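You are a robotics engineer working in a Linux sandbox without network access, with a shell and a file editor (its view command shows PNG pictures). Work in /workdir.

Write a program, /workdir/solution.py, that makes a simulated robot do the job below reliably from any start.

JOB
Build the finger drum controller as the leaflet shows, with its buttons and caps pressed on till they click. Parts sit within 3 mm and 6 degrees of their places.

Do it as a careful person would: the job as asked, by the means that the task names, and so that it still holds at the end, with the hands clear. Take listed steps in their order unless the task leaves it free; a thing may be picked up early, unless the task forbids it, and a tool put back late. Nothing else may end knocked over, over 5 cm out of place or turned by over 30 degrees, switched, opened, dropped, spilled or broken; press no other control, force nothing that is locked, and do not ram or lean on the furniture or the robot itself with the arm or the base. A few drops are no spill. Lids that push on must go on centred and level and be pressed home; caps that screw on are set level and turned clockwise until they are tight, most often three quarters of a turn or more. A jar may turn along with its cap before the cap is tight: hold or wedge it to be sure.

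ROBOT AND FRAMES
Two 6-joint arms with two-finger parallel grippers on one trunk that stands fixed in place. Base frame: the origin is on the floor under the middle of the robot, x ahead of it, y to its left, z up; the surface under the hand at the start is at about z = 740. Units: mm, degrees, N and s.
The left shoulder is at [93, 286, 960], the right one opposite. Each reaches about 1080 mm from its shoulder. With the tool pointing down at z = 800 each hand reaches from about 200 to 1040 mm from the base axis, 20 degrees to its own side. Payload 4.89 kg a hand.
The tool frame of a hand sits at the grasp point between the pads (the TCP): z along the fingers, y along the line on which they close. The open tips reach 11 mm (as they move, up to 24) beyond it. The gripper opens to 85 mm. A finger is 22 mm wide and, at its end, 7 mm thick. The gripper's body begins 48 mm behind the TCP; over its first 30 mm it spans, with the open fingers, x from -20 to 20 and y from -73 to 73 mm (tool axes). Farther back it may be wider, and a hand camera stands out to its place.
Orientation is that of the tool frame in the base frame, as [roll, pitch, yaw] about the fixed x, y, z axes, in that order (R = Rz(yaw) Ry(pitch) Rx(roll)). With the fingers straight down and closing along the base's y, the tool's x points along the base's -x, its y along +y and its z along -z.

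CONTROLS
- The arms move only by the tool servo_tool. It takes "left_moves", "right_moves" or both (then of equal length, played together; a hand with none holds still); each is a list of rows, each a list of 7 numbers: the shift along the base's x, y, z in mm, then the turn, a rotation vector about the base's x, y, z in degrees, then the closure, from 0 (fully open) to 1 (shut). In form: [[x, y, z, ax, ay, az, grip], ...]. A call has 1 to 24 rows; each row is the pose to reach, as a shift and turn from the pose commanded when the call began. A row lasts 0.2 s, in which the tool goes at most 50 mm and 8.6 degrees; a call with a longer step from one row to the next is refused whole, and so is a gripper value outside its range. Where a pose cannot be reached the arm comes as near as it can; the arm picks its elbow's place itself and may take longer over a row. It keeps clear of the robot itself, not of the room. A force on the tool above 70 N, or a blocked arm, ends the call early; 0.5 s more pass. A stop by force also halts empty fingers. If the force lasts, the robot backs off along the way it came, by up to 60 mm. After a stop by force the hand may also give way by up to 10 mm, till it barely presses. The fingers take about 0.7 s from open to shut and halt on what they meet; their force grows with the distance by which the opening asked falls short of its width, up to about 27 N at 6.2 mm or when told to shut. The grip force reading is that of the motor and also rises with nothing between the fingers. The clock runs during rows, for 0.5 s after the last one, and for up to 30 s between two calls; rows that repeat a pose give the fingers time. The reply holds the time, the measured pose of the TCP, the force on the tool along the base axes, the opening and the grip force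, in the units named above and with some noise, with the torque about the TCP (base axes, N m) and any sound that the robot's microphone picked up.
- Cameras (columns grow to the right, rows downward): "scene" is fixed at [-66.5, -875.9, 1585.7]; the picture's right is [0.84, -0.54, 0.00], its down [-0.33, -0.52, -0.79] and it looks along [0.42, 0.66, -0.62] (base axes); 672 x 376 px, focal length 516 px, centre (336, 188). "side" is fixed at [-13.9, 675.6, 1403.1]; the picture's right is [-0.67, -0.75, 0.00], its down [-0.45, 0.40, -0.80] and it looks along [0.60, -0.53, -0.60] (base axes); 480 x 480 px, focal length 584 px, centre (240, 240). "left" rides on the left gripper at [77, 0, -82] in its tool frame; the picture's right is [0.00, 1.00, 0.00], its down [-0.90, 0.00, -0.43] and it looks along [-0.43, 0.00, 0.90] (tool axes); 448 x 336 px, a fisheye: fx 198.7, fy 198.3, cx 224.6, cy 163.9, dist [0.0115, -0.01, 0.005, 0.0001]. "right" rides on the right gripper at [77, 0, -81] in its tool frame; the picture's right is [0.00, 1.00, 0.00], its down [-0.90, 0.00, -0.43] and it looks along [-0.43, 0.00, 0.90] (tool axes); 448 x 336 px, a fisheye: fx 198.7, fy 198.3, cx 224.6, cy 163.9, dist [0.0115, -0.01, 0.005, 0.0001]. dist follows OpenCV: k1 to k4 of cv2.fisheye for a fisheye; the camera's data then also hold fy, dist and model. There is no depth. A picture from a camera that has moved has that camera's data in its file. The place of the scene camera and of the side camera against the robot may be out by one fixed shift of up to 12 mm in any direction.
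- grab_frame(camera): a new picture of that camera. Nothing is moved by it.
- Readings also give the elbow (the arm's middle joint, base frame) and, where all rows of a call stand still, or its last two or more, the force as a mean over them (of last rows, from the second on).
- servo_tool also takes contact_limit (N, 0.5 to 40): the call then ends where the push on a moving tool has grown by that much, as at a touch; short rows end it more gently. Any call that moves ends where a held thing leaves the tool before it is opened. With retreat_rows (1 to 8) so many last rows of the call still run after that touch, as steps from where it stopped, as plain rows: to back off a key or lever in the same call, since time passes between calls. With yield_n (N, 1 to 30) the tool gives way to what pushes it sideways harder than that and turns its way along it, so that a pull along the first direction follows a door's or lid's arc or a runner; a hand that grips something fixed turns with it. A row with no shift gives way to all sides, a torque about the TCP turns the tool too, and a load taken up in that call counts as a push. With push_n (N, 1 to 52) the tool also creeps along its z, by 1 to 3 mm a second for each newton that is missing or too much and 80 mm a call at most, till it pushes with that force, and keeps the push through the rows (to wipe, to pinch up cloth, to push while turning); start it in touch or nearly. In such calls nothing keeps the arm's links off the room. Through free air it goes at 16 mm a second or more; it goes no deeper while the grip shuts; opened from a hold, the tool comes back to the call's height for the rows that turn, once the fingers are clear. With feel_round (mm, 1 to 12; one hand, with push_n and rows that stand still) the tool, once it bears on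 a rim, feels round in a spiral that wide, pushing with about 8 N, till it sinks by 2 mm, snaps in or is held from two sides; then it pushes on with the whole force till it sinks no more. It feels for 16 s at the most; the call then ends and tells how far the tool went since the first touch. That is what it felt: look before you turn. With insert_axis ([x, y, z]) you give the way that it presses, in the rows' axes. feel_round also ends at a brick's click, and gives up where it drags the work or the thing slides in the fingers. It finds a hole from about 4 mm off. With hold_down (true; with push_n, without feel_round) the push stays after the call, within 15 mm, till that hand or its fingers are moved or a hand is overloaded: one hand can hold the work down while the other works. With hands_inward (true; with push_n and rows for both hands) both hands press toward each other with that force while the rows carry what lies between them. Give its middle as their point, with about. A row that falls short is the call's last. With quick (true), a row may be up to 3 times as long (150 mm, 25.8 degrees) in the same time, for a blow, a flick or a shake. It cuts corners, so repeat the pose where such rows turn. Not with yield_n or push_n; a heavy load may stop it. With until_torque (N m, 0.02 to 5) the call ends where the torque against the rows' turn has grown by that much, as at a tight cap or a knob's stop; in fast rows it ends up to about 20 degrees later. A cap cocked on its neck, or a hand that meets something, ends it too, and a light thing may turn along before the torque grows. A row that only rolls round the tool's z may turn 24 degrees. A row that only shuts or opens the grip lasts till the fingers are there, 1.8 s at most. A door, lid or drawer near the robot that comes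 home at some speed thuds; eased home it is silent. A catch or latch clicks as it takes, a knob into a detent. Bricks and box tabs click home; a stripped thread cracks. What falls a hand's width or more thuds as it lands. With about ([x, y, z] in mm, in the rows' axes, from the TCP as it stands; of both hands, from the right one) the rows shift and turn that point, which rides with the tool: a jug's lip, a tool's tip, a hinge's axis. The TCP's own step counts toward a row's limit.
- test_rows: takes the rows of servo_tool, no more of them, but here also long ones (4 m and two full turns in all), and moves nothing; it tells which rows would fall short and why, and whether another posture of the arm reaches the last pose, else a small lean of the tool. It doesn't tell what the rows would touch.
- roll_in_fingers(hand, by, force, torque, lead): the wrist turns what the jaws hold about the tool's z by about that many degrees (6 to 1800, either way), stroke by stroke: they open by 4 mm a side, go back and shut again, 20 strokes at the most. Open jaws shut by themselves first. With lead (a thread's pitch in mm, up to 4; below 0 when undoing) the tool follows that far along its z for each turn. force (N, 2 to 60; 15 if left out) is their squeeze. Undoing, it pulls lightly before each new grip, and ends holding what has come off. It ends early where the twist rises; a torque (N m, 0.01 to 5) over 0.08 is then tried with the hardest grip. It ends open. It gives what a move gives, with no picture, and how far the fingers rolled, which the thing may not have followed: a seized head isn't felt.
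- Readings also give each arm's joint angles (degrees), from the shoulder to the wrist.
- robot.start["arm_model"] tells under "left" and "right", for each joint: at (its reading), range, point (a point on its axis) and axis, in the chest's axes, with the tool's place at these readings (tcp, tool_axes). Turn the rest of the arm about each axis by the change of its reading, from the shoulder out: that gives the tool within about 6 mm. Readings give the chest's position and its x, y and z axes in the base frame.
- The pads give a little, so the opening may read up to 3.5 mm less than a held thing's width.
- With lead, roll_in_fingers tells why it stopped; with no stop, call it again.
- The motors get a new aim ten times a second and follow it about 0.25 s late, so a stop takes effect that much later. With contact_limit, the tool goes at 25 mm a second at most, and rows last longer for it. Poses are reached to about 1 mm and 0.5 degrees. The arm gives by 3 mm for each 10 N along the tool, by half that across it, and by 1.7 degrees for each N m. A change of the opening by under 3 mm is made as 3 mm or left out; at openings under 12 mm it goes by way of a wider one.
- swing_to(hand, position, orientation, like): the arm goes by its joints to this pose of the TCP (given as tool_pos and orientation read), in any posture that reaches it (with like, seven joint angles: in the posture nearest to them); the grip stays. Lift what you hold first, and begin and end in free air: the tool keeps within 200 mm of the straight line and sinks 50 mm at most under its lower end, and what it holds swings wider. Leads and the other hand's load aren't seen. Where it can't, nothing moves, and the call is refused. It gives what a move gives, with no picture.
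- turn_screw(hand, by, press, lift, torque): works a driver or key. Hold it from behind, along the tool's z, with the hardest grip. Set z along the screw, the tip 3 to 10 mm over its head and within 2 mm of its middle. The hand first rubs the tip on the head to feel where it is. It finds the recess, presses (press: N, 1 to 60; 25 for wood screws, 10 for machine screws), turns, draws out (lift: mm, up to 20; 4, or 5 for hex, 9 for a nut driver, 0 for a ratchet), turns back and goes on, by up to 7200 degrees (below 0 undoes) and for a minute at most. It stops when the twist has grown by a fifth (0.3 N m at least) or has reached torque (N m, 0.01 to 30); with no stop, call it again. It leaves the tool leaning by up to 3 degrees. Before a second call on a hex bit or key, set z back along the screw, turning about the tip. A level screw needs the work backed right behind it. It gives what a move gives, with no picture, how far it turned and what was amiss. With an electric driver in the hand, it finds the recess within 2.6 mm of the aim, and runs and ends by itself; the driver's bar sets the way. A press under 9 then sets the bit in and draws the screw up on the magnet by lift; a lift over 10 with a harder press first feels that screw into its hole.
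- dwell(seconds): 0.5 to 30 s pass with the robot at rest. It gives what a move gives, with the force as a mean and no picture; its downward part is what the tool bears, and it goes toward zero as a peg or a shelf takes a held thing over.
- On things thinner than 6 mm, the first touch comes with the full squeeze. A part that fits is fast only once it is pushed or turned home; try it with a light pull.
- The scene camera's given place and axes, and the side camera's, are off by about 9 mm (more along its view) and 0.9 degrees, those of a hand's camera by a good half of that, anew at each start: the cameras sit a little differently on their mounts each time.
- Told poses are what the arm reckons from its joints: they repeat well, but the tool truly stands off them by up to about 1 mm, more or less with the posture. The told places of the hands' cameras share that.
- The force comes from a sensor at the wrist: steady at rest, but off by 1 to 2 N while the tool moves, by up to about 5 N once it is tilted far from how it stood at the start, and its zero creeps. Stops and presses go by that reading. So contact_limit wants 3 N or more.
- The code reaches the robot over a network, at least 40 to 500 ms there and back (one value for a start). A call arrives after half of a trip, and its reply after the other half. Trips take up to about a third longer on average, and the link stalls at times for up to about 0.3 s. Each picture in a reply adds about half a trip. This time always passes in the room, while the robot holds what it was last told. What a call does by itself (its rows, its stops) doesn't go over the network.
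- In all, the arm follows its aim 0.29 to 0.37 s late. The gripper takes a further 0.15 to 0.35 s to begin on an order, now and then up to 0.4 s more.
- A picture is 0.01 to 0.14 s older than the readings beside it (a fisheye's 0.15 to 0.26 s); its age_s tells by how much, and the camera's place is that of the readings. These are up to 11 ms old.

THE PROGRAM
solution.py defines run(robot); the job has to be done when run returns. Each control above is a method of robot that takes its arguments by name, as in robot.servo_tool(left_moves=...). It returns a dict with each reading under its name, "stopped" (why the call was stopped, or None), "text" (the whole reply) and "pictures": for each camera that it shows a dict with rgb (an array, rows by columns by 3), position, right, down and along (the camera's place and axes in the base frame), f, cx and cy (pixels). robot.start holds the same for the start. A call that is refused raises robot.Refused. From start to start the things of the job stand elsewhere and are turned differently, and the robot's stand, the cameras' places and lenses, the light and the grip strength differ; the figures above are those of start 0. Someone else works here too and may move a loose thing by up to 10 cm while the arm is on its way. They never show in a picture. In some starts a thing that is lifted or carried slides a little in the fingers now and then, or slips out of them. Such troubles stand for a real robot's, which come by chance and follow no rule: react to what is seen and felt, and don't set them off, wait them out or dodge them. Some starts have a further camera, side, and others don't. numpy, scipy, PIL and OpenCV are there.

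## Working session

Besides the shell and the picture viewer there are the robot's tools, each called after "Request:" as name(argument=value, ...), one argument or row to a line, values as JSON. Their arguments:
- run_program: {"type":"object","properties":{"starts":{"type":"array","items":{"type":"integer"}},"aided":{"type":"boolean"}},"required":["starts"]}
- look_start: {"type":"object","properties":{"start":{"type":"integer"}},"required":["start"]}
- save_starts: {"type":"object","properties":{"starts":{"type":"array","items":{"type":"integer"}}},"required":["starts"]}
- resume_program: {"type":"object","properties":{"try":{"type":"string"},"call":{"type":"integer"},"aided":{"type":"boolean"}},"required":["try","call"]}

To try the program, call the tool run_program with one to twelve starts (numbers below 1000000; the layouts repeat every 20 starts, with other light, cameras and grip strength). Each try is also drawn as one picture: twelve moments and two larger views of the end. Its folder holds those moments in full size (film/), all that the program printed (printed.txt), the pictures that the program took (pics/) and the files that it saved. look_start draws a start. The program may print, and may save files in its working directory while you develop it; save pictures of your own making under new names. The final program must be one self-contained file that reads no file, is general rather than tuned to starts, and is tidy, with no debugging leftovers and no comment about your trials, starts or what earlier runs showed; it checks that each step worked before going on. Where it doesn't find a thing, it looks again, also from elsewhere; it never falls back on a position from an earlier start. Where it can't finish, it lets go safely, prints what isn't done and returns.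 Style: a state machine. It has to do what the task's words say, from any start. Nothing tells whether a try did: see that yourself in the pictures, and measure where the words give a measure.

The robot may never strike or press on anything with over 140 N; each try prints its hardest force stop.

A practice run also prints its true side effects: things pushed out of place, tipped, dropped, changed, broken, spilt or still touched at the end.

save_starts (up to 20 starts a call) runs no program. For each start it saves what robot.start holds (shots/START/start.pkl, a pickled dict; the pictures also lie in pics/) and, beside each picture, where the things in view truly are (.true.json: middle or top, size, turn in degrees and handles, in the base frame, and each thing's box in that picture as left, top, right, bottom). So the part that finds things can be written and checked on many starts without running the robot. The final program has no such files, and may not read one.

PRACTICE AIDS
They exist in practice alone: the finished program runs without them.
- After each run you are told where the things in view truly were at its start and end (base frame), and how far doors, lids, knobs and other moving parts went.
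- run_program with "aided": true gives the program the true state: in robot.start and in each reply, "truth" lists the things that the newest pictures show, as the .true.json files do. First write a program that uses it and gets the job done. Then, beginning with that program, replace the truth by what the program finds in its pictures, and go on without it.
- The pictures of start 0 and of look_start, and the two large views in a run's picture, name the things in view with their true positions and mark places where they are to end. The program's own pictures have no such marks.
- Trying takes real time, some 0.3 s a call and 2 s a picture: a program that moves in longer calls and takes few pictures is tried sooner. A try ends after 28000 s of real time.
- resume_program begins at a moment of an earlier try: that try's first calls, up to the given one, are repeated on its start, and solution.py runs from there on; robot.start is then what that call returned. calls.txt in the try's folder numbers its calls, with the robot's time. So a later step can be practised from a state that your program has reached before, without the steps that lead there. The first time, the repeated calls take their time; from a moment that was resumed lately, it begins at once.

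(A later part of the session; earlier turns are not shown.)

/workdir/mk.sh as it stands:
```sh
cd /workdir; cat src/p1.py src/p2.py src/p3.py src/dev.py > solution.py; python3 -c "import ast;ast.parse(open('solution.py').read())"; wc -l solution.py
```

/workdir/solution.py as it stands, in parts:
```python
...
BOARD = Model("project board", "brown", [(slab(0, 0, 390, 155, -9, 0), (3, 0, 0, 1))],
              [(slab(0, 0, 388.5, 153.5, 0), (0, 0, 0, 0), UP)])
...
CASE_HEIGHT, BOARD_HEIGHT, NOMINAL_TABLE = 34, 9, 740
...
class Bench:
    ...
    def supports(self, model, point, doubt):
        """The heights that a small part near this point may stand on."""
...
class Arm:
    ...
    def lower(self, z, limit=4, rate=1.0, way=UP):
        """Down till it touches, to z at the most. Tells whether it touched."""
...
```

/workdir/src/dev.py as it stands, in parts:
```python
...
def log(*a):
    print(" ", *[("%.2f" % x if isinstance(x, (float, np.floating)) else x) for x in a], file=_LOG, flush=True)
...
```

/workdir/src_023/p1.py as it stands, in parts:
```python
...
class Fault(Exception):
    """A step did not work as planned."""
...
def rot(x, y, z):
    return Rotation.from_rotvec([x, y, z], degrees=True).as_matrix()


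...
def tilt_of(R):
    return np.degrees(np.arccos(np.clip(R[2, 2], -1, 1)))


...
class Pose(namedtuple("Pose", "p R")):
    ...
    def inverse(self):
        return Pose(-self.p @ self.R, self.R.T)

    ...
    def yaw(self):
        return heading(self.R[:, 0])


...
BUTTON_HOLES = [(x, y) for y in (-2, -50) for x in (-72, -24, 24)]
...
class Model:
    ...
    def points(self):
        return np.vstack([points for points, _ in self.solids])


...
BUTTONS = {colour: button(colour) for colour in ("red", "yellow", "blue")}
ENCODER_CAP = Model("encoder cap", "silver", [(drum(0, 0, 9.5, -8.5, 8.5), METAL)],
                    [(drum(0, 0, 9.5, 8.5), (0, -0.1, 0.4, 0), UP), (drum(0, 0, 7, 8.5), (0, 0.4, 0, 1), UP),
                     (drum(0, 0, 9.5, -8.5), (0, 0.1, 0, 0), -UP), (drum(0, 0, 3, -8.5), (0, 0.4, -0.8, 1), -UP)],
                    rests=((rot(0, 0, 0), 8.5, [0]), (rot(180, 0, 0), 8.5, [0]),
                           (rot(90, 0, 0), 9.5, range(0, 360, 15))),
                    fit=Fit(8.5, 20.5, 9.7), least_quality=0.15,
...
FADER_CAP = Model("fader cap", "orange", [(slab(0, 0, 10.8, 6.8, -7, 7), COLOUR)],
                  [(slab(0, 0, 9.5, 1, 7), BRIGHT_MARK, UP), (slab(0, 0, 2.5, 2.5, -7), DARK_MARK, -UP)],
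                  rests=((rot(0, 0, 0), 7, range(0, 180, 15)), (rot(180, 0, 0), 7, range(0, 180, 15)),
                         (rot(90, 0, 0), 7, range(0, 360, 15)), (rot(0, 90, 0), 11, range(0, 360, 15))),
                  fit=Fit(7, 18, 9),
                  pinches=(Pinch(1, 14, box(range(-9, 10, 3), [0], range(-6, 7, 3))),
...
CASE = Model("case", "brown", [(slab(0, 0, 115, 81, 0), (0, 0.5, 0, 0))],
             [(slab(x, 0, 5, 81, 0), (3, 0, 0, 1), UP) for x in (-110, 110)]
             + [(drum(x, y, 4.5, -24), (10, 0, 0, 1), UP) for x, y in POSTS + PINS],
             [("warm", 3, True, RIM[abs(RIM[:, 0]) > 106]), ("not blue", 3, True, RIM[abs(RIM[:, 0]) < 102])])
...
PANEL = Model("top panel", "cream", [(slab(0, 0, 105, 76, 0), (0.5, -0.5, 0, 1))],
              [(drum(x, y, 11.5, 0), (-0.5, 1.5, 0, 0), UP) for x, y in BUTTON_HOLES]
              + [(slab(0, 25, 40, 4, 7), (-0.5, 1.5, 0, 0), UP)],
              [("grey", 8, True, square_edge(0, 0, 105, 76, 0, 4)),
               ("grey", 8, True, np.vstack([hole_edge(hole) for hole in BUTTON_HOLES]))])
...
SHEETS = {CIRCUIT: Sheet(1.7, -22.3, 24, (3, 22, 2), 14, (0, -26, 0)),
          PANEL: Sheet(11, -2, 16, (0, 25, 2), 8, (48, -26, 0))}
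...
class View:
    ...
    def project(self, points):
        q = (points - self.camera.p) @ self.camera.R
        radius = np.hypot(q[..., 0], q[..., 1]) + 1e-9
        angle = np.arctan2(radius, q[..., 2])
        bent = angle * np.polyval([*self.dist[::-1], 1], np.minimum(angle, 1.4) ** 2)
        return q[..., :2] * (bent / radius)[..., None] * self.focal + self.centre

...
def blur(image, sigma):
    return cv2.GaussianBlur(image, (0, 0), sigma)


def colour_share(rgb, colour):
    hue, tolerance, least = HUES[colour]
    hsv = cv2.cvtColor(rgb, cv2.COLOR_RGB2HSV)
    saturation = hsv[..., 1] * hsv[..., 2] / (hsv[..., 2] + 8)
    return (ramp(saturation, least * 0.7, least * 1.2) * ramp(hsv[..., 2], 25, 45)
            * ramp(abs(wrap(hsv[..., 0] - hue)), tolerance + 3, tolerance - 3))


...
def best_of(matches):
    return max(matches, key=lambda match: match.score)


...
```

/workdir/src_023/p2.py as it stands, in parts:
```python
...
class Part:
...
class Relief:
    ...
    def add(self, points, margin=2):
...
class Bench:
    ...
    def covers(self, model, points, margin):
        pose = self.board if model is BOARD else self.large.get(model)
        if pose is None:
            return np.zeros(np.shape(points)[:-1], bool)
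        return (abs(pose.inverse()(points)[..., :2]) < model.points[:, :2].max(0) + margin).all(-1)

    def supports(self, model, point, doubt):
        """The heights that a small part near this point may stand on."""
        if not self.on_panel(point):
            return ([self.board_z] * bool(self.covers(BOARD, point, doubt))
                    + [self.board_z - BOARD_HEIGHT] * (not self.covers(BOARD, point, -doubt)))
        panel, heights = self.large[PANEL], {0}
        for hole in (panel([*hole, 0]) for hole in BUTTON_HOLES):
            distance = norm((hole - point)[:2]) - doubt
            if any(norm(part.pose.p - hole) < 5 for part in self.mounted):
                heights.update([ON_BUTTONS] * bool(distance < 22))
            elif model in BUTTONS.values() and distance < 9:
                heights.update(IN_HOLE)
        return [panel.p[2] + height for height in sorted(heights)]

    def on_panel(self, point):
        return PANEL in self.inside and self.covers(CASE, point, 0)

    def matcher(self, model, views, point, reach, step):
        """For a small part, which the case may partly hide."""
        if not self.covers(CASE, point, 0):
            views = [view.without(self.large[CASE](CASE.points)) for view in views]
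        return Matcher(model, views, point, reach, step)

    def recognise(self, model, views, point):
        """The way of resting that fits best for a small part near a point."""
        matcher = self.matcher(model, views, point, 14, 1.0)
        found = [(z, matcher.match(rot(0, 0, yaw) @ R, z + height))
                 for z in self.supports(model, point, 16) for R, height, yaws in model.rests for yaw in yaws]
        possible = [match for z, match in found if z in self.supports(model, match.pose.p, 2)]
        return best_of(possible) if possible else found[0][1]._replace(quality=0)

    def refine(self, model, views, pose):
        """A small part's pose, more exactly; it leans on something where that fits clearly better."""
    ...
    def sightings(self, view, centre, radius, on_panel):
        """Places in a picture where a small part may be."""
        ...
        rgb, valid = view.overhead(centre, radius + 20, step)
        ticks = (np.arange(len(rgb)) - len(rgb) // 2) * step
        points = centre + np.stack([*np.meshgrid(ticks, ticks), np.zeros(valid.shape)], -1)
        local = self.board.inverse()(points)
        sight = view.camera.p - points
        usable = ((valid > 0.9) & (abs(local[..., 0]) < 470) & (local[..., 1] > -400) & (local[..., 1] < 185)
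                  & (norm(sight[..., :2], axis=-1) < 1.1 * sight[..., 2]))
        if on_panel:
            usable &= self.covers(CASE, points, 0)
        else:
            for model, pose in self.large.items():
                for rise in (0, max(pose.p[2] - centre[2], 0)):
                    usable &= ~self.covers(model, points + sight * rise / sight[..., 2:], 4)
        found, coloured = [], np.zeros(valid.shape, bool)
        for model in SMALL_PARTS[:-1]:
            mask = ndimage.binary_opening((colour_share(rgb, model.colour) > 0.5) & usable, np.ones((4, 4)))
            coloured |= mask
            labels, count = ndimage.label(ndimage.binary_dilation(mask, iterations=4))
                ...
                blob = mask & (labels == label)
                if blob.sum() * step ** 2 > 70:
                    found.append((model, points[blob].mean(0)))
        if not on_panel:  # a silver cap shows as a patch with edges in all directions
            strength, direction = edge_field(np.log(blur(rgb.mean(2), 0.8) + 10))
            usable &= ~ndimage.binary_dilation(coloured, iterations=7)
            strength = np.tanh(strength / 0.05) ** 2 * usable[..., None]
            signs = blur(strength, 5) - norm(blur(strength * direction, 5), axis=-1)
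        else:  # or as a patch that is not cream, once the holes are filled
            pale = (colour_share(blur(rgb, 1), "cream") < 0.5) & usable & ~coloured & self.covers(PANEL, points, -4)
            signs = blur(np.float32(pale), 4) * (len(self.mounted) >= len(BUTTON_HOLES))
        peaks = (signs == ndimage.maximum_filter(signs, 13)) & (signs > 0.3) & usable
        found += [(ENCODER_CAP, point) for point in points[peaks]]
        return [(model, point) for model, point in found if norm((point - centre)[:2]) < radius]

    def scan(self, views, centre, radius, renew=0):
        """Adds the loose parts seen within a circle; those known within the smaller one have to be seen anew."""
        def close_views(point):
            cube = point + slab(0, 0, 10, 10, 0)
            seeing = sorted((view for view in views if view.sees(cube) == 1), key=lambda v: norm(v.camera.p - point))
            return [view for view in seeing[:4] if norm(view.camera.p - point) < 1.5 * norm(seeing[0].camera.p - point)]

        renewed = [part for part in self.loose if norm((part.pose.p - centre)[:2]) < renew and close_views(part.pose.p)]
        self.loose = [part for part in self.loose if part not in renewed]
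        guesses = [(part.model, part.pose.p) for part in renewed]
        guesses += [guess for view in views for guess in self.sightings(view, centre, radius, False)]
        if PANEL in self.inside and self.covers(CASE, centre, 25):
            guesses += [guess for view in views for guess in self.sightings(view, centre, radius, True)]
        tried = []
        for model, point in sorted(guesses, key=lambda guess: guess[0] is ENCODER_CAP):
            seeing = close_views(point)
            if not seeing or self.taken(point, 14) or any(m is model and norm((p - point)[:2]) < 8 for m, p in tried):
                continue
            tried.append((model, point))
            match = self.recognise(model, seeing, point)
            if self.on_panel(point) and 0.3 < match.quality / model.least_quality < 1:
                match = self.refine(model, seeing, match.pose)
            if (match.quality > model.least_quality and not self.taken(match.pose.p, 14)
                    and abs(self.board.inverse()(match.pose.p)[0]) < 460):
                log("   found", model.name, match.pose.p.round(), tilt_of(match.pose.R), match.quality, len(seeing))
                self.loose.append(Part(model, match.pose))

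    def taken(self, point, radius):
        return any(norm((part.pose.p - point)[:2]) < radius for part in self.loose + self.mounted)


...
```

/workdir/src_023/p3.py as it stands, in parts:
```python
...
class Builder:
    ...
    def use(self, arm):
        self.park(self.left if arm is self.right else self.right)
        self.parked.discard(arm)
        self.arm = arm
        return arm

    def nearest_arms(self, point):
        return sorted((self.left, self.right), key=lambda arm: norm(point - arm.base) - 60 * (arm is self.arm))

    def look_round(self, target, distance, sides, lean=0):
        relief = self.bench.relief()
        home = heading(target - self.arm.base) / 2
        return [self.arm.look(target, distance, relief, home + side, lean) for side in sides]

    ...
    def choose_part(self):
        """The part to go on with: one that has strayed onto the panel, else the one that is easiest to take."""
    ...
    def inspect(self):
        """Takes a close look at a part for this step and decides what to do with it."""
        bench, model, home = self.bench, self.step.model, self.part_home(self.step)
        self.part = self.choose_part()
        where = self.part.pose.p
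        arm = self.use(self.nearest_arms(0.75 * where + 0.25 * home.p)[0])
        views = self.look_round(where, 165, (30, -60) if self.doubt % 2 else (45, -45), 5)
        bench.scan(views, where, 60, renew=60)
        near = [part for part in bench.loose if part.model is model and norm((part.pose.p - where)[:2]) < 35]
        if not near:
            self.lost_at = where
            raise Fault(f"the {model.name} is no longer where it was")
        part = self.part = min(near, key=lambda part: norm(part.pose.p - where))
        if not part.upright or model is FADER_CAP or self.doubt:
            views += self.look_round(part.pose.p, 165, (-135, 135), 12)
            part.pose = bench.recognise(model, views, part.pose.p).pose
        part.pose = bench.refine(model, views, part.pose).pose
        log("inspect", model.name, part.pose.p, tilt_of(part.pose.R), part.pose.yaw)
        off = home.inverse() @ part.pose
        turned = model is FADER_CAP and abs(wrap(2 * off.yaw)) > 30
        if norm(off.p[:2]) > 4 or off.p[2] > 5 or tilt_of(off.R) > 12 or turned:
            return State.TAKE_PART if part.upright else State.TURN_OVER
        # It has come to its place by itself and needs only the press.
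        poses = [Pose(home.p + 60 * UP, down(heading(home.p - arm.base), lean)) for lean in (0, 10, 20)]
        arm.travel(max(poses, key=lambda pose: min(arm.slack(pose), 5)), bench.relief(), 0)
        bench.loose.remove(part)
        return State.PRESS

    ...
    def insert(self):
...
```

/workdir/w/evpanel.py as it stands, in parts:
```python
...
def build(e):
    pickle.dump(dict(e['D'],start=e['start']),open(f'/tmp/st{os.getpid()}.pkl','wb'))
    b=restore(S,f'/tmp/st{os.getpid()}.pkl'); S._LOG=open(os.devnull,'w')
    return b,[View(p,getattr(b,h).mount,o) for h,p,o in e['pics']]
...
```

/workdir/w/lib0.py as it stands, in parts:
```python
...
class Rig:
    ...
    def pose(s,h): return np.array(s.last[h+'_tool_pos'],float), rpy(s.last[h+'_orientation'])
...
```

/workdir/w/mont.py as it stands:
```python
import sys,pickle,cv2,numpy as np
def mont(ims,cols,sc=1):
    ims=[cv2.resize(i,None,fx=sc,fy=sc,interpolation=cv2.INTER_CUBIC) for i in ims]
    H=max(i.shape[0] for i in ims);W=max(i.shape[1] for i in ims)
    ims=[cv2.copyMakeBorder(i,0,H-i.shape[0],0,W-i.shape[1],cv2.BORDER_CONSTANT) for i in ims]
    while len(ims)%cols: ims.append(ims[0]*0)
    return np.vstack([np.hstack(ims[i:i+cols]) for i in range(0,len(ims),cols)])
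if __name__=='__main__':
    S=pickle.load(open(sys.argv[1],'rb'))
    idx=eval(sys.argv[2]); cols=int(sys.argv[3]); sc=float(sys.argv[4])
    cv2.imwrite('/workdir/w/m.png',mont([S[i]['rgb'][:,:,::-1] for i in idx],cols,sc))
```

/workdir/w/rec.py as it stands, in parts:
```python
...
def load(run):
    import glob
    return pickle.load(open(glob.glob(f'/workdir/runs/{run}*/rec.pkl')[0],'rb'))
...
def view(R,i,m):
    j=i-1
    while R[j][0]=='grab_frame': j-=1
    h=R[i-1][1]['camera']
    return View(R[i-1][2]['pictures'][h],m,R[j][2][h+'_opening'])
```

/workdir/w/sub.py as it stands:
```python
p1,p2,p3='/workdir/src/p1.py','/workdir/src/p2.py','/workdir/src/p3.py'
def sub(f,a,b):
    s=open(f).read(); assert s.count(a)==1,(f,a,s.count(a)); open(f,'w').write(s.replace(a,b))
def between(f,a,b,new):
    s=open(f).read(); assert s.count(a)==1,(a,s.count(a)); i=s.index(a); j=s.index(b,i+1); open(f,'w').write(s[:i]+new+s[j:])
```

```bash
cd /workdir/w && cat > e.py <<'EOF'
from sub import *
sub(p2,"""        panel, heights = self.large[PANEL], {0}
""","""        panel, heights = self.large[PANEL], {0}
        if not self.covers(PANEL, point, -doubt):
            heights.add(-SHEETS[PANEL].home)
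""")
sub(p2,"return PANEL in self.inside and self.covers(CASE, point, 0)","return PANEL in self.inside and self.covers(CASE, point, 4)")
sub(p2,"""        if not self.covers(CASE, point, 0):
            views""","""        if not self.covers(CASE, point, 4):
            views""")
sub(p2,"""        found += [(ENCODER_CAP, point) for point in points[peaks]]
""","""        found += [(ENCODER_CAP, point) for point in points[peaks]]
        if not on_panel:  # what shows just beside the case may stand on its rim
            eye, z = view.camera.p, self.large[CASE].p[2] + 9
            higher = [(model, eye + (point - eye) * (z - eye[2]) / (point[2] - eye[2])) for model, point in found]
            found = [(model, point) for model, point in higher if self.on_panel(point)] + found
""")
between(p2,"        renewed = [part for part in self.loose if norm","    def taken(",'''        renewed = [part for part in self.loose if norm((part.pose.p - centre)[:2]) < renew and close_views(part.pose.p)]
        self.loose = [part for part in self.loose if part not in renewed]
        guesses = [(part.model, part.pose.p, part.pose) for part in renewed]
        for on_panel in {False, bool(PANEL in self.inside and self.covers(CASE, centre, 25))}:
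            guesses += [(*guess, None) for view in views for guess in self.sightings(view, centre, radius, on_panel)]
        tried = []
        for model, point, former in sorted(guesses, key=lambda guess: guess[0] is ENCODER_CAP):
            seeing = close_views(point)
            if not seeing or self.taken(point, 14) or any(m is model and norm(p - point) < 8 for m, p in tried):
                continue
            tried.append((model, point))
            match = self.recognise(model, seeing, point)
            least = model.least_quality * (0.8 if former and model is not ENCODER_CAP else 1)
            if self.on_panel(point) and 0.3 * least < match.quality < least:
                match = best_of(self.refine(model, seeing, pose) for pose in (match.pose, former) if pose)
            if (match.quality > least and not self.taken(match.pose.p, 14)
                    and abs(self.board.inverse()(match.pose.p)[0]) < 460):
                log("   found", model.name, match.pose.p.round(), tilt_of(match.pose.R), match.quality, len(seeing))
                self.loose.append(Part(model, match.pose))

''')
between(p3,"        self.part = self.choose_part()\n","        part.pose = bench.refine(model, views, part.pose).pose",'''        sought = self.part = self.choose_part()
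        where = sought.pose.p
        arm = self.use(self.nearest_arms(0.75 * where + 0.25 * home.p)[0])

        def found_in(views):
            bench.loose = [part for part in bench.loose if part is not sought] + [sought]
            bench.scan(views, where, 60, renew=60)
            near = [part for part in bench.loose if part.model is model and norm((part.pose.p - where)[:2]) < 35]
            return min(near, key=lambda part: norm(part.pose.p - where), default=None)

        views = self.look_round(where, 165, (30, -60) if self.doubt % 2 else (45, -45), 5)
        part = found_in(views)
        if not part or not part.upright or model is FADER_CAP or self.doubt:
            views += self.look_round((part or sought).pose.p, 165, (-135, 135), 12)
            part = found_in(views)
        if not part:
            self.lost_at = where
            raise Fault(f"the {model.name} is no longer where it was")
        self.part = part
''')
EOF
python3 e.py && cd .. && sh mk.sh && python3 w/evpanel.py make && (time python3 w/evpanel.py run '024_start(70|43|52)') 2>&1 | cut -c1-260
```

```text
1863 solution.py
226
4_start43 #218 S 17s: ok red but [-22. -52.   4.] t80/49 e4.5 q0.33 v3
4_start43 #226 I 2s: MISS red arcade b [-24. -52.   8.] t49
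4_start43 #232 S 15s: ok red but [-23. -52.   6.] t79/49 e2.2 q0.31 v3
4_start43 #238 I 2s: MISS red arcade b [-24. -52.   8.] t49
4_start43 #244 S 11s: ok red but [-23. -52.   6.] t82/49 e2.2 q0.34 v3 | FALSE encoder [-112.  119.  -32.] t90 q0.15 v1
4_start43 #251 S 10s: ok red but [-23. -47.  -1.] t0/49 e10.3 q0.37 v3
4_start43 #318 I 2s: MISS red arcade b [-24. -52.   8.] t49
4_start43 #324 S 13s: ok red but [-24. -52.   4.] t82/49 e4.0 q0.32 v3
4_start43 #331 S 10s: ok red but [-24. -47.  -1.] t0/49 e10.3 q0.32 v3
4_start43 #385 I 2s: MISS red arcade b [-24. -52.   8.] t49
4_start43 #391 S 11s: ok red but [-23. -52.   5.] t82/49 e3.2 q0.34 v3 | FALSE encoder [-112.  119.  -32.] t90 q0.19 v1
4_start43 #398 S 11s: ok red but [-23. -47.  -1.] t0/49 e10.3 q0.35 v3
4_start43 #465 I 3s: MISS red arcade b [-24. -52.   8.] t49
4_start43 #471 S 16s: ok red but [-23. -52.   5.] t80/49 e3.2 q0.31 v3
4_start43 #478 S 11s: ok red but [-25. -46.  -1.] t0/49 e10.9 q0.32 v3
4_start43 #532 I 3s: MISS red arcade b [-24. -52.   8.] t49
4_start43 #538 S 15s: ok red but [-23. -52.   4.] t81/49 e4.1 q0.35 v3 | FALSE encoder [-115.  131.  -32.] t90 q0.16 v1
4_start43 #545 S 11s: ok red but [-23. -47.  -1.] t0/49 e10.3 q0.36 v3
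4_start43 #612 I 3s: MISS red arcade b [-24. -52.   8.] t49
4_start43 #618 S 12s: ok red but [-23. -52.   4.] t80/49 e4.1 q0.31 v3
4_start43 #625 S 10s: ok red but [-25. -47.  -1.] t0/49 e10.3 q0.32 v3
4_start43 #679 I 3s: MISS red arcade b [-24. -52.   8.] t49
4_start43 #685 S 13s: ok red but [-22. -52.   4.] t80/49 e4.5 q0.34 v3 | FALSE encoder [-115.  130.  -32.] t90 q0.16 v1
4_start43 #692 S 11s: ok red but [-23. -47.  -1.] t0/49 e10.3 q0.36 v3
4_start43 #759 I 3s: MISS red arcade b [-24. -52.   8.] t49
4_start52 #158 I 1s: ok blue bu [-114. -113.  -18.] t0/0 e1.4 q0.60 v2
4_start52 #247 I 0s: ok encoder [  21. -114.  -23.] t0/0 e0.0 q0.52 v2
4_start52 #261 S 6s: ok encoder [-67.  35.  10.] t90/90 e1.0 q0.27 v3
4_start52 #269 I 1s: ok encoder [-67.  34.  10.] t90/90 e1.4 q0.31 v2
4_start52 #331 S 6s: ok encoder [-11. -90. -22.] t90/90 e0.0 q0.15 v3
4_start52 #381 S 9s: ok encoder [124. -74. -22.] t90/90 e1.4 q0.16 v3 | MISS silver encod [-10. -91. -22.] t90
4_start52 #389 I 1s: MISS silver encod [-10. -91. -22.] t90
4_start52 #395 S 6s: MISS silver encod [-10. -91. -22.] t90 | MISS silver encod [125. -73. -22.] t90
4_start52 #402 S 14s: MISS silver encod [-10. -91. -22.] t90 | MISS silver encod [125. -73. -22.] t90
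4_start52 #422 I 2s: ok encoder [124. -73. -22.] t90/90 e1.0 q0.40 v2
4_start52 #476 I 1s: MISS silver encod [ -9. -91. -22.] t90
4_start52 #482 S 3s: MISS silver encod [ -9. -91. -22.] t90
4_start52 #489 S 7s: MISS silver encod [ -9. -91. -22.] t90
4_start52 #527 S 10s: MISS silver encod [ -9. -91. -22.] t90
4_start52 #580 I 1s: MISS silver encod [ -9. -91. -22.] t90
4_start52 #586 S 9s: MISS silver encod [ -9. -91. -22.] t90
4_start52 #593 S 6s: MISS silver encod [ -9. -91. -22.] t90
4_start52 #659 I 1s: MISS silver encod [ -9. -91. -22.] t90
4_start52 #665 S 5s: MISS silver encod [ -9. -91. -22.] t90
4_start52 #672 S 8s: MISS silver encod [ -9. -91. -22.] t90
4_start52 #725 I 1s: MISS silver encod [ -9. -91. -22.] t90
4_start52 #731 S 11s: MISS silver encod [ -9. -91. -22.] t90
4_start52 #738 S 5s: MISS silver encod [ -9. -91. -22.] t90
4_start52 #804 I 0s: ok encoder [ -9. -91. -22.] t90/90 e0.0 q0.16 v2
4_start70 #167 S 6s: ok yellow  [-15. -29.  14.] t0/0 e1.4 q0.56 v3
4_start70 #175 I 2s: ok yellow  [-15. -30.  14.] t0/0 e2.2 q0.61 v2
4_start70 #458 S 10s: MISS silver encod [115. -13.  11.] t0
4_start70 #466 S 9s: FALSE encoder [167. -10. -22.] t90 q0.16 v2 | FALSE encoder [129.  -6. -23.] t0 q0.19 v2 | MISS silver encod [115. -13.  11.] t0
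4_start70 #474 I 3s: MISS silver encod [115. -13.  11.] t0
4_start70 #481 S 8s: MISS silver encod [115. -13.  11.] t0
4_start70 #488 S 9s: MISS silver encod [115. -13.  11.] t0
4_start70 #542 I 2s: MISS silver encod [115. -13.  11.] t0
4_start70 #548 S 6s: MISS silver encod [115. -13.  11.] t0
4_start70 #555 S 8s: FALSE encoder [128.  -5. -23.] t0 q0.17 v2 | MISS silver encod [115. -13.  11.] t0
4_start70 #563 I 3s: MISS silver encod [115. -13.  11.] t0
4_start70 #570 S 8s: MISS silver encod [115. -13.  11.] t0
4_start70 #577 S 9s: MISS silver encod [115. -13.  11.] t0
4_start70 #631 I 5s: MISS silver encod [115. -13.  11.] t0
4_start70 #637 S 8s: MISS silver encod [115. -13.  11.] t0
4_start70 #644 S 9s: FALSE encoder [129.  -5. -23.] t0 q0.17 v2 | MISS silver encod [115. -13.  11.] t0
4_start70 #681 S 10s: MISS silver encod [115. -13.  11.] t0
4_start70 #735 I 3s: MISS silver encod [115. -13.  11.] t0
4_start70 #742 S 12s: MISS silver encod [115. -13.  11.] t0
4_start70 #750 S 7s: FALSE encoder [128.  -5. -23.] t0 q0.17 v2 | MISS silver encod [115. -13.  11.] t0
4_start70 #793 S 9s: FALSE encoder [128.  -5. -23.] t0 q0.17 v2 | MISS silver encod [115. -13.  11.] t0
4_start70 #860 I 7s: MISS silver encod [115. -13.  11.] t0

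real	4m6.440s
user	7m59.248s
sys	0m1.182s
```

```bash
cd /workdir && cat w/rec.py | head -50; cat w/miss.py
```

```text
import sys,pickle
sys.path.insert(0,'/workdir'); sys.path.insert(0,'/workdir/w')
from solution import *
from mont import mont
def load(run):
    import glob
    return pickle.load(open(glob.glob(f'/workdir/runs/{run}*/rec.pkl')[0],'rb'))
def show(R,a,b,name=None):
    for i in range(a,b+1):
        n,kw,r=R[i-1]
        if n=='grab_frame':
            print(i,'pic',kw['camera'],[(t['name'][:9],t['centre'],t['yaw'],t['tilt']) for t in r.get('truth',[]) if name and any(w in t['name'] for w in name.split(','))])
        else:
            h='left' if 'left_moves' in kw else 'right'; rows=kw[h+'_moves']
            print(i,h[0],len(rows),np.round(rows[-1],1),*[f'{k[:4]}={v}' for k,v in kw.items() if 'moves' not in k],'->',r[h+'_tool_pos'],r[h+'_orientation'],'F',r[h+'_wrist_force'],r[h+'_opening'],'STOP' if r['stopped'] else '')
def pics(R,idx,cols=4,sc=1):
    cv2.imwrite('/workdir/w/m.png',mont([list(R[i-1][2]['pictures'].values())[0]['rgb'][:,:,::-1] for i in idx],cols,sc))
if __name__=='__main__':
    st,R=load(sys.argv[1]); a,b=int(sys.argv[2]),int(sys.argv[3]); show(R,a,b,sys.argv[4] if len(sys.argv)>4 else None)
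    idx=[i for i in range(a,b+1) if R[i-1][0]=='grab_frame']
    if idx: pics(R,idx[:12],min(4,len(idx)))
def tool(r,h): return Pose(np.array(r[h+'_tool_pos'],float),Rotation.from_euler('xyz',r[h+'_orientation'],degrees=True).as_matrix())
def mount(st,h,off=None):
    m=Mount(tool(st,h).inverse()@camera_pose(st['pictures'][h]))
    if off is not None: m.offset=np.array(off,float)
    return m
def view(R,i,m):
    j=i-1
    while R[j][0]=='grab_frame': j-=1
    h=R[i-1][1]['camera']
    return View(R[i-1][2]['pictures'][h],m,R[j][2][h+'_opening'])
import sys; sys.path.insert(0,'/workdir/w')
from evpanel import *
from mont import mont
E=pickle.load(open('/workdir/w/panelset.pkl','rb'))
out=[]
for key in sys.argv[1:]:
    r,n=key.split(':')
    e=next(e for e in E if e['run'].endswith(r) and e['g'][0]==int(n)); b,views=build(e); bn=b.bench
    bn.loose=[p for p in bn.loose if not bn.covers(CASE,p.pose.p,45)]
    for t in e['truth']:
        p=np.array(t['centre'],float)
        if kind(t['name']) is ENCODER_CAP and bn.covers(CASE,p,25) and not any(norm(q.pose.p-p)<6 for q in bn.mounted):
            print(key,t['centre'],t['tilt'],t['yaw'])
            for v in views:
                g=[(np.round(norm((q-p)[:2]))) for on in (False,True) for m,q in bn.sightings(v,e['c'],190,on) if m is ENCODER_CAP and norm((q-p)[:2])<25]
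                print('   sees',v.sees(p+slab(0,0,10,10,0)),'dist',round(norm(v.camera.p-p)),'guesses',g)
                u=v.project(p); c=cv2.getRectSubPix(np.ascontiguousarray(v.rgb[:,:,::-1]),(80,80),(float(u[0]),float(u[1])))
                out.append(cv2.resize(np.clip(c,0,255).astype(np.uint8),None,fx=3,fy=3,interpolation=cv2.INTER_CUBIC))
            m=bn.recognise(ENCODER_CAP,[v for v in views if v.sees(p+slab(0,0,10,10,0))==1],p); print('   recog',m.pose.p.round(),tilt_of(m.pose.R).round(),m.quality)
cv2.imwrite('/workdir/w/m.png',mont(out,6))
```

```bash
cd /workdir && python3 w/miss.py 4_start70:458 4_start70:474 4_start70:542 4_start70:563 2>&1 | cut -c1-200
```

```text
4_start70:458 [624.0, -40.0, 791.0] 0 -142.0
   sees 1.0 dist 185 guesses [np.float64(22.0)]
   sees 1.0 dist 180 guesses []
   sees 1.0 dist 209 guesses []
   recog [623. -40. 791.] 0.0 0.58987075
4_start70:474 [624.0, -40.0, 791.0] 0 -142.0
   sees 1.0 dist 131 guesses []
   sees 1.0 dist 125 guesses []
   recog [622. -40. 791.] 0.0 0.5213805
4_start70:542 [624.0, -40.0, 791.0] 0 -142.0
   sees 1.0 dist 139 guesses []
   sees 1.0 dist 134 guesses []
   recog [622. -39. 791.] 0.0 0.5264363
4_start70:563 [624.0, -40.0, 791.0] 0 -142.0
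   sees 1.0 dist 131 guesses []
   sees 1.0 dist 125 guesses []
   recog [622. -40. 791.] 0.0 0.52272314
```

View /workdir/w/m.png

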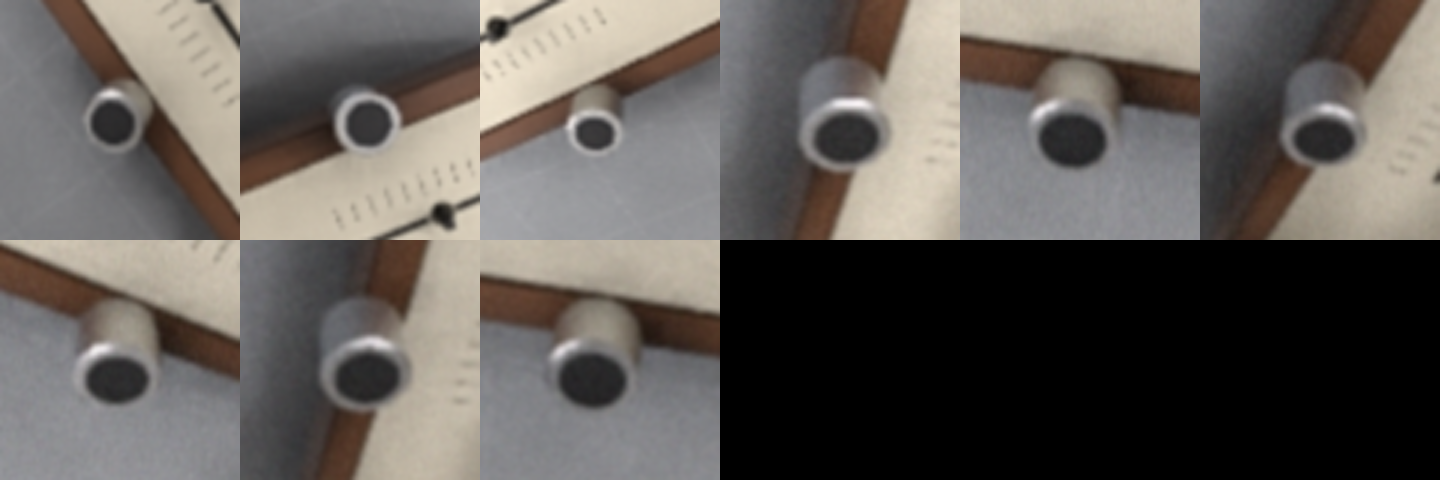

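```bash
cd /workdir/w && cat > e.py <<'EOF'
from sub import *
between(p2,"        if not on_panel:  # what shows just beside","        return [(model, point) for model, point in found if norm","")
sub(p2,"""            usable &= self.covers(CASE, points, 0)
""","""            usable &= self.covers(CASE, points, 12)
""")
between(p2,"        else:  # or as a patch that is not cream","        peaks =",'''        else:  # or as a patch that is neither panel nor rim, once the holes are filled
            ground = self.large[CASE].inverse()(points - 11 * sight / sight[..., 2:])
            plain = sum(colour_share(blur(rgb, 1), colour) for colour in ("cream", "brown")) < 0.5
            plain &= usable & ~coloured & (abs(ground[..., :2]) < [113, 72]).all(-1)
            signs = blur(np.float32(plain), 4) * (len(self.mounted) >= len(BUTTON_HOLES))
''')
EOF
python3 e.py && cd .. && sh mk.sh && cat > w/t1.py <<'EOF'
import sys; sys.path.insert(0,'/workdir/w')
from evpanel import *
from mont import mont
E=pickle.load(open('/workdir/w/panelset.pkl','rb'))
out=[]
for n in (218,226,238,251):
    e=next(e for e in E if e['run'].endswith('4_start43') and e['g'][0]==n); b,views=build(e); bn=b.bench
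    t=[t for t in e['truth'] if 'red' in t['name'] and 'button' in t['name'] and t['tilt']>20][0]; p=np.array(t['centre'],float)
    for v in views:
        u=v.project(p); c=cv2.getRectSubPix(np.ascontiguousarray(v.rgb[:,:,::-1]),(80,80),(float(u[0]),float(u[1])))
        out.append(cv2.resize(np.clip(c,0,255).astype(np.uint8),None,fx=3,fy=3,interpolation=cv2.INTER_CUBIC))
    M=bn.matcher(BUTTONS['red'],views,p,10,1.0)
    print(t)
    for tilt in (30,40,50,60,70,80,100,130):
        m=best_of(M.match(rot(0,0,y)@rot(tilt,0,0),p[2]+dz) for y in range(0,360,15) for dz in (-6,-3,0,3))
        print(n,tilt,round(float(m.score)),round(float(m.quality),2),(m.pose.p-p).round(),m.pose.yaw.round())
cv2.imwrite('/workdir/w/m.png',mont(out,5))
EOF
python3 w/t1.py 2>&1 | cut -c1-220; python3 w/evpanel.py run '024_start70' | cut -c1-200
```

```text
1861 solution.py
{'name': 'red arcade button', 'centre': [587.0, 149.0, 789.0], 'size': [29.0, 29.0, 27.0], 'yaw': 82.0, 'tilt': 49, 'foot_top_z': [767.0, 810.0]}
218 30 2527 0.44 [ 3. -1. -3.] 90.0
218 40 3378 0.57 [ 1. -0.  0.] 90.0
218 50 3536 0.6 [-0. -1.  0.] 90.0
218 60 2732 0.47 [-2. -1.  0.] 90.0
218 70 1694 0.31 [-4. -1. -3.] 90.0
218 80 1659 0.31 [-0. -2. -3.] -90.0
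218 100 1313 0.25 [ 4. -1.  0.] -90.0
218 130 1357 0.24 [ 8. -1.  3.] -90.0
{'name': 'red arcade button', 'centre': [587.0, 149.0, 789.0], 'size': [29.0, 29.0, 27.0], 'yaw': 82.0, 'tilt': 49, 'foot_top_z': [767.0, 810.0]}
226 30 1133 0.27 [ 4. -0.  0.] 90.0
226 40 1937 0.47 [ 2. -1.  0.] 90.0
226 50 2269 0.57 [-0. -1.  0.] 90.0
226 60 1769 0.48 [-1. -1. -3.] 90.0
226 70 1121 0.3 [-3. -1. -3.] 90.0
226 80 905 0.23 [ 0. -2. -3.] -90.0
226 100 492 0.13 [ 5. -1.  0.] -90.0
226 130 454 0.12 [10. -1.  3.] -90.0
{'name': 'red arcade button', 'centre': [587.0, 149.0, 789.0], 'size': [29.0, 29.0, 27.0], 'yaw': 82.0, 'tilt': 49, 'foot_top_z': [767.0, 810.0]}
238 30 1072 0.26 [ 3. -1.  0.] 90.0
238 40 1830 0.45 [ 1. -1.  0.] 90.0
238 50 2199 0.56 [-0. -1.  0.] 90.0
238 60 1706 0.46 [-1. -1. -3.] 90.0
238 70 1128 0.31 [-4. -1. -3.] 90.0
238 80 878 0.22 [ 0. -1. -3.] -90.0
238 100 426 0.11 [ 4. -1.  0.] -90.0
238 130 322 0.08 [10. -1.  3.] -90.0
{'name': 'red arcade button', 'centre': [587.0, 149.0, 789.0], 'size': [29.0, 29.0, 27.0], 'yaw': 82.0, 'tilt': 49, 'foot_top_z': [767.0, 810.0]}
251 30 3408 0.58 [ 2. -0. -3.] 90.0
251 40 4024 0.69 [ 1. -0. -3.] 90.0
251 50 3985 0.67 [ 0. -1.  0.] 90.0
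251 60 3236 0.54 [-1. -1.  0.] 90.0
251 70 2130 0.36 [-3. -1.  0.] 90.0
251 80 1885 0.35 [-1. -1.  0.] -90.0
251 100 1904 0.35 [ 4. -1.  0.] -90.0
251 130 2336 0.42 [ 8. -1.  3.] -90.0
4_start70 #167 S 6s: ok yellow  [-15. -29.  14.] t0/0 e1.4 q0.56 v3
4_start70 #175 I 1s: ok yellow  [-15. -30.  14.] t0/0 e2.2 q0.61 v2
4_start70 #458 S 11s: ok encoder [115. -14.  11.] t0/0 e1.0 q0.59 v3
4_start70 #466 S 9s: FALSE encoder [167. -10. -22.] t90 q0.16 v2 | FALSE encoder [129.  -6. -23.] t0 q0.19 v2 | MISS silver encod [115. -13.  11.] t0
4_start70 #474 I 8s: ok encoder [115. -15.  11.] t0/0 e2.0 q0.50 v2
4_start70 #481 S 12s: ok encoder [115. -14.  11.] t0/0 e1.0 q0.64 v3
4_start70 #488 S 10s: MISS silver encod [115. -13.  11.] t0
4_start70 #542 I 5s: ok encoder [115. -15.  11.] t0/0 e2.0 q0.51 v2
4_start70 #548 S 14s: ok encoder [115. -15.  11.] t0/0 e2.0 q0.53 v3
4_start70 #555 S 8s: FALSE encoder [128.  -5. -23.] t0 q0.17 v2 | MISS silver encod [115. -13.  11.] t0
4_start70 #563 I 7s: ok encoder [115. -15.  11.] t0/0 e2.0 q0.50 v2
4_start70 #570 S 12s: ok encoder [115. -14.  11.] t0/0 e1.0 q0.63 v3
4_start70 #577 S 9s: MISS silver encod [115. -13.  11.] t0
4_start70 #631 I 7s: ok encoder [115. -15.  11.] t0/0 e2.0 q0.53 v2
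4_start70 #637 S 10s: ok encoder [115. -15.  11.] t0/0 e2.0 q0.54 v3
4_start70 #644 S 7s: FALSE encoder [129.  -5. -23.] t0 q0.17 v2 | MISS silver encod [115. -13.  11.] t0
4_start70 #681 S 9s: MISS silver encod [115. -13.  11.] t0
4_start70 #735 I 5s: ok encoder [115. -15.  11.] t0/0 e2.0 q0.53 v2
4_start70 #742 S 17s: ok encoder [115. -14.  11.] t0/0 e1.0 q0.62 v3
4_start70 #750 S 7s: FALSE encoder [128.  -5. -23.] t0 q0.17 v2 | MISS silver encod [115. -13.  11.] t0
4_start70 #793 S 9s: FALSE encoder [128.  -5. -23.] t0 q0.17 v2 | MISS silver encod [115. -13.  11.] t0
4_start70 #860 I 7s: ok encoder [114. -15.  11.] t0/0 e2.2 q0.46 v2
```

View /workdir/w/m.png

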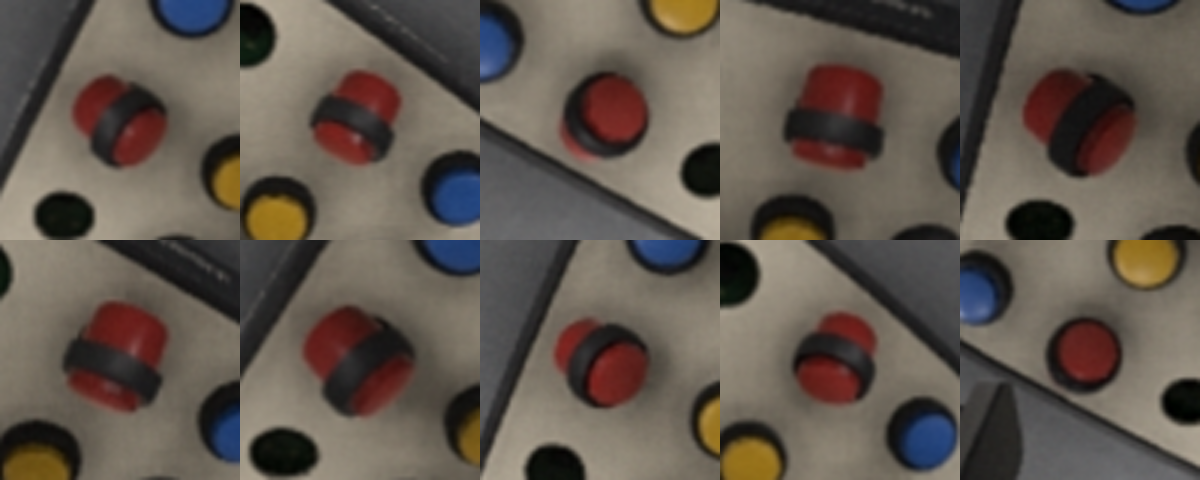

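```bash
cd /workdir/w && cat > e.py <<'EOF'
from sub import *
between(p1,"# How high over the panel a loose part rests","CASE_HEIGHT, BOARD","""# The ways a button can rest in a hole, with heights over the panel; and how high the mounted buttons' rims are.
IN_HOLE = [(rot(tilt, 0, 0), height, range(0, 360, 20) if tilt % 180 else [0])
           for tilt, height in ((0, -1.2), (25, 4), (50, 8), (85, 10), (130, 10.5), (180, 9.5))]
BUTTON_RIMS = 8
""")
between(p2,"    def supports(self","    def on_panel(",'''    def rests(self, model, point, doubt):
        """The ways a small part near this point may rest: orientation, height, and yaws that look different."""
        def on(z, rests=model.rests):
            return [(R, z + height, yaws) for R, height, yaws in rests]

        if not self.on_panel(point):
            return (on(self.board_z) * bool(self.covers(BOARD, point, doubt))
                    + on(self.board_z - BOARD_HEIGHT) * (not self.covers(BOARD, point, -doubt)))
        panel = self.large[PANEL]
        holes = panel(np.c_[BUTTON_HOLES, np.zeros(len(BUTTON_HOLES))])
        distances = norm((holes - point)[:, :2], axis=1) - doubt
        filled = np.array([any(norm(part.pose.p - hole) < 5 for part in self.mounted) for hole in holes])
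        return (on(panel.p[2]) + on(self.large[CASE].p[2]) * (not self.covers(PANEL, point, -doubt))
                + on(panel.p[2] + BUTTON_RIMS) * any(distances[filled] < 22)
                + on(panel.p[2], IN_HOLE) * (model in BUTTONS.values() and any(distances[~filled] < 9)))

''')
between(p2,"        found = [(z, matcher.match(rot(0, 0, yaw) @ R, z + height))","    def refine(",'''        found = [matcher.match(rot(0, 0, yaw) @ R, z) for R, z, yaws in self.rests(model, point, 16) for yaw in yaws]
        possible = [match for match in found
                    if any(match.pose.p[2] == z for _, z, _ in self.rests(model, match.pose.p, 2))]
        return best_of(possible) if possible else found[0]._replace(quality=0)

''')
EOF
python3 e.py && cd .. && sh mk.sh && grep -n "supports\|ON_BUTTONS" solution.py; (time python3 w/evpanel.py run '02[0-4]|019' > w/ev1.txt) 2>&1 | grep real; grep -o 'ok \|FALSE\|MISS' w/ev1.txt | sort | uniq -c; grep 'start43' w/ev1.txt | head -8 | cut -c1-200;  grep 'FALSE\|MISS' w/ev1.txt | grep -v 'start70\|4_start52' | cut -c1-220
```

```text
1863 solution.py
real	8m42.667s
     15 FALSE
     29 MISS
    171 ok 
4_start43 #218 S 14s: ok red but [-23. -52.   8.] t50/49 e1.0 q0.53 v3
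4_start43 #226 I 2s: ok red but [-24. -52.   8.] t50/49 e0.0 q0.49 v2
4_start43 #232 S 14s: ok red but [-24. -52.   8.] t50/49 e0.0 q0.54 v3
4_start43 #238 I 2s: ok red but [-23. -52.   8.] t50/49 e1.0 q0.46 v2
4_start43 #244 S 10s: ok red but [-23. -52.   8.] t50/49 e1.0 q0.55 v3 | FALSE encoder [-112.  119.  -32.] t90 q0.15 v1
4_start43 #251 S 11s: ok red but [-23. -52.   8.] t50/49 e1.0 q0.62 v3
4_start43 #318 I 2s: ok red but [-23. -52.   8.] t50/49 e1.0 q0.48 v2
4_start43 #324 S 13s: ok red but [-24. -52.   8.] t50/49 e0.0 q0.53 v3
9_start46 #127 S 9s: ok red but [-170. -118.  -19.] t180/180 e1.4 q0.66 v3 | ok blue bu [ -73. -117.  -19.] t0/0 e1.0 q0.46 v3 | FALSE encoder [ -80. -102.  -23.] t90 q0.19 v3
9_start50 #169 S 6s: ok red but [-154.  -93.  -19.] t0/0 e1.0 q0.69 v3 | FALSE encoder [ -76. -232.  -32.] t90 q0.16 v2
9_start50 #532 S 4s: FALSE encoder [-226.  139.  -32.] t90 q0.16 v2 | ok encoder [54. 49. 10.] t90/90 e1.4 q0.32 v2
9_start59 #344 S 12s: FALSE encoder [ 253. -206.  -32.] t90 q0.20 v1 | ok encoder [ 108. -141.  -23.] t90/90 e2.0 q0.42 v3
1_start40 #283 S 5s: MISS silver encod [-19.  14.  17.] t54
1_start40 #290 S 7s: MISS silver encod [-19.  14.  17.] t54
3_start40 #208 S 13s: ok fader c [ 45. -98. -26.] t0/0 e1.4 q0.43 v3 | FALSE encoder [119.  92. -24.] t90 q0.18 v1
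4_start43 #244 S 10s: ok red but [-23. -52.   8.] t50/49 e1.0 q0.55 v3 | FALSE encoder [-112.  119.  -32.] t90 q0.15 v1
4_start43 #391 S 10s: ok red but [-24. -52.   8.] t50/49 e0.0 q0.55 v3 | FALSE encoder [-112.  119.  -32.] t90 q0.19 v1
4_start43 #538 S 11s: ok red but [-24. -52.   8.] t50/49 e0.0 q0.54 v3 | FALSE encoder [-115.  131.  -32.] t90 q0.16 v1
4_start43 #685 S 10s: ok red but [-23. -52.   8.] t50/49 e1.0 q0.55 v3 | FALSE encoder [-115.  130.  -32.] t90 q0.16 v1
```

```bash
cd /workdir && grep -n -B22 -A25 "fingers closed" runs/024_start89/log.txt | cut -c1-170
```

```text
75-  == SEAT_SHEET #111 cpu 94
76-  in hand [ 0.47 -0.08  0.26] [-0.15  0.05 -0.02] 0.99
77-  in hand [0.02 0.02 0.02] [-0.   -0.01 -0.  ] 1.00
78-  in hand [-0.01 -0.01 -0.02] [ 0.01 -0.01 -0.02] 1.00
79-     #119 [723.5, 168.1, 811.4] [0.3, 0.3, -1.6] 8.10 TOUCH
80-  in hand [ 0.09 -0.04 -0.31] [ 0.12 -0.91 -0.01] 1.00
81-     case [ 0.22  0.33 -0.01] 0.13 0.95
82-  seated? [0.36 0.42 2.8 ] [ 1.27  0.08 -0.22]
83-     #121 [723.3, 168.0, 806.9] [-0.6, -1.1, 1.3] 8.10 the left tool went since the first touch: [-0.5, 0.1, -3.7] stopped in row 8 (left hand): it sank and bears agai
84-  in hand [-0.03 -0.01  0.47] [-0.25  0.46 -0.01] 1.00
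85-     case [-0.48 -0.51 -0.01] -0.00 0.88
86-  seated? [-0.14  0.13 -0.9 ] [-0.03  0.01 -0.14]
87-  == CHECK_SHEET #124 cpu 94
88-  measure case [697.48 167.67 783.51] -90.11 0.00 0.95
89-  measure top panel [697.92 167.97 780.78] -90.08 0.22 1.00
90-  seated? [-0.3   0.44 -0.74] [ 0.22 -0.    0.03]
91-  == INSPECT #128 cpu 95
92-     found red button [552. 338. 762.] 0.00 0.68 2
93-  refine 0.70 0.74 4.00 [ 0.97  0.01 -1.2 ]
94-  inspect red button [552.07 338.29 762.  ] 0.00 7.50
95-  == TAKE_PART #132 cpu 96
96-  take 29 43 0.31 [-0.51  0.04  0.  ] 0.73
97:  !!!! Fault('the fingers closed to 0.0 mm, not on the red button')
98-  == RECOVER #137 cpu 98
99-  == INSPECT #139 cpu 98
100-     found red button [409. 249. 753.] 0.00 0.66 2
101-  refine 0.61 0.65 0.00 [-0.06 -0.01 -1.2 ]
102-  inspect red button [409.22 249.22 753.  ] 0.00 18.00
103-  == TAKE_PART #148 cpu 103
104-  take 29 43 0.13 [-0.52 -0.05  0.  ] 0.70
105-  hold [-0.11  0.13 23.8 ] 28.90
106-  == INSERT #154 cpu 105
107-     INJECTED DROP at row 9 of 12
108-  !!!! Fault("the left arm's move ended early: injected drop")
109-  == RECOVER #156 cpu 105
110-  == SEARCH #158 cpu 105
111-     found red button [638. 335. 762.] 0.00 0.62 3
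112-     found red button [703. 239. 791.] 0.00 0.36 3
113-  search 
114-   yellow button [425. 414. 753.] 0 
115-   yellow button [416. 514. 753.] 0 
116-   blue button [505. 461. 762.] 0 
117-   blue button [473. 260. 753.] 0 
118-   fader cap [ 506. -205.  756.] 0 
119-   encoder cap [467.  17. 748.] 0 
120-   encoder cap [534. 119. 757.] 0 
121-   encoder cap [ 551. -240.  749.] 90 
122-   encoder cap [544. -97. 757.] 0 
```

```bash
cd /workdir && cp -r src src_025 && cat > final.py <<'EOF'
"""builds the clean solution.py from src/p1..p3 (no dev code, no log statements)"""
import ast,sys
text=''.join(open(f'/workdir/src/{n}.py').read() for n in ('p1','p2','p3'))
tree=ast.parse(text); drop=set()
for node in ast.walk(tree):
    if isinstance(node,ast.Expr) and isinstance(node.value,ast.Call) and getattr(node.value.func,'id','')=='log':
        drop|=set(range(node.lineno,node.end_lineno+1))
lines=[l for i,l in enumerate(text.splitlines(),1) if i not in drop]
text='\n'.join(lines)+'\n'; tree=ast.parse(text)
for i,l in enumerate(lines,1):
    if len(l)>120: print('long',i,len(l),l.strip()[:60])
for f in ast.walk(tree):
    if isinstance(f,ast.FunctionDef):
        st={};ld=set()
        for n in ast.walk(f):
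            if isinstance(n,ast.Name):
                if isinstance(n.ctx,ast.Store): st[n.id]=n.lineno
                else: ld.add(n.id)
        for a in f.args.args: st[a.arg]=f.lineno
        for k,v in st.items():
            if k not in ld and k not in('_','self'): print('unused',f.name,k,v)
names={n.id for n in ast.walk(tree) if isinstance(n,ast.Name) and isinstance(n.ctx,ast.Load)}|{n.attr for n in ast.walk(tree) if isinstance(n,ast.Attribute) and isinstance(n.ctx,ast.Load)}
states={t.id.lower() for c in tree.body if getattr(c,'name','')=='State' for a in c.body if isinstance(a,ast.Assign) for t in a.targets}
for n in ast.walk(tree):
    if isinstance(n,(ast.FunctionDef,ast.ClassDef)) and n.name not in names|states and not n.name.startswith('__'): print('never used',n.name)
    if isinstance(n,ast.Attribute) and isinstance(n.ctx,ast.Store) and n.attr not in names: print('attr never read',n.attr)
for n in tree.body:
    if isinstance(n,ast.Assign):
        for t in ast.walk(n):
            if isinstance(t,ast.Name) and isinstance(t.ctx,ast.Store) and t.id not in names: print('global never used',t.id)
    if isinstance(n,(ast.Import,ast.ImportFrom)):
        for a in n.names:
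            if (a.asname or a.name) not in names: print('import never used',a.name)
open(sys.argv[1] if len(sys.argv)>1 else '/workdir/solution.py','w').write(text); print(len(lines),'lines')
EOF
python3 final.py /tmp/final_check.py
```

```text
long 462 122 profile = np.mean([ndimage.map_coordinates(view.channels[cha
long 1382 124 guesses = [Pose(pivot + R @ (expected.p - pivot) - UP * sunk
unused calibrate offset 1236
unused turn_over cost 1567
1754 lines
```

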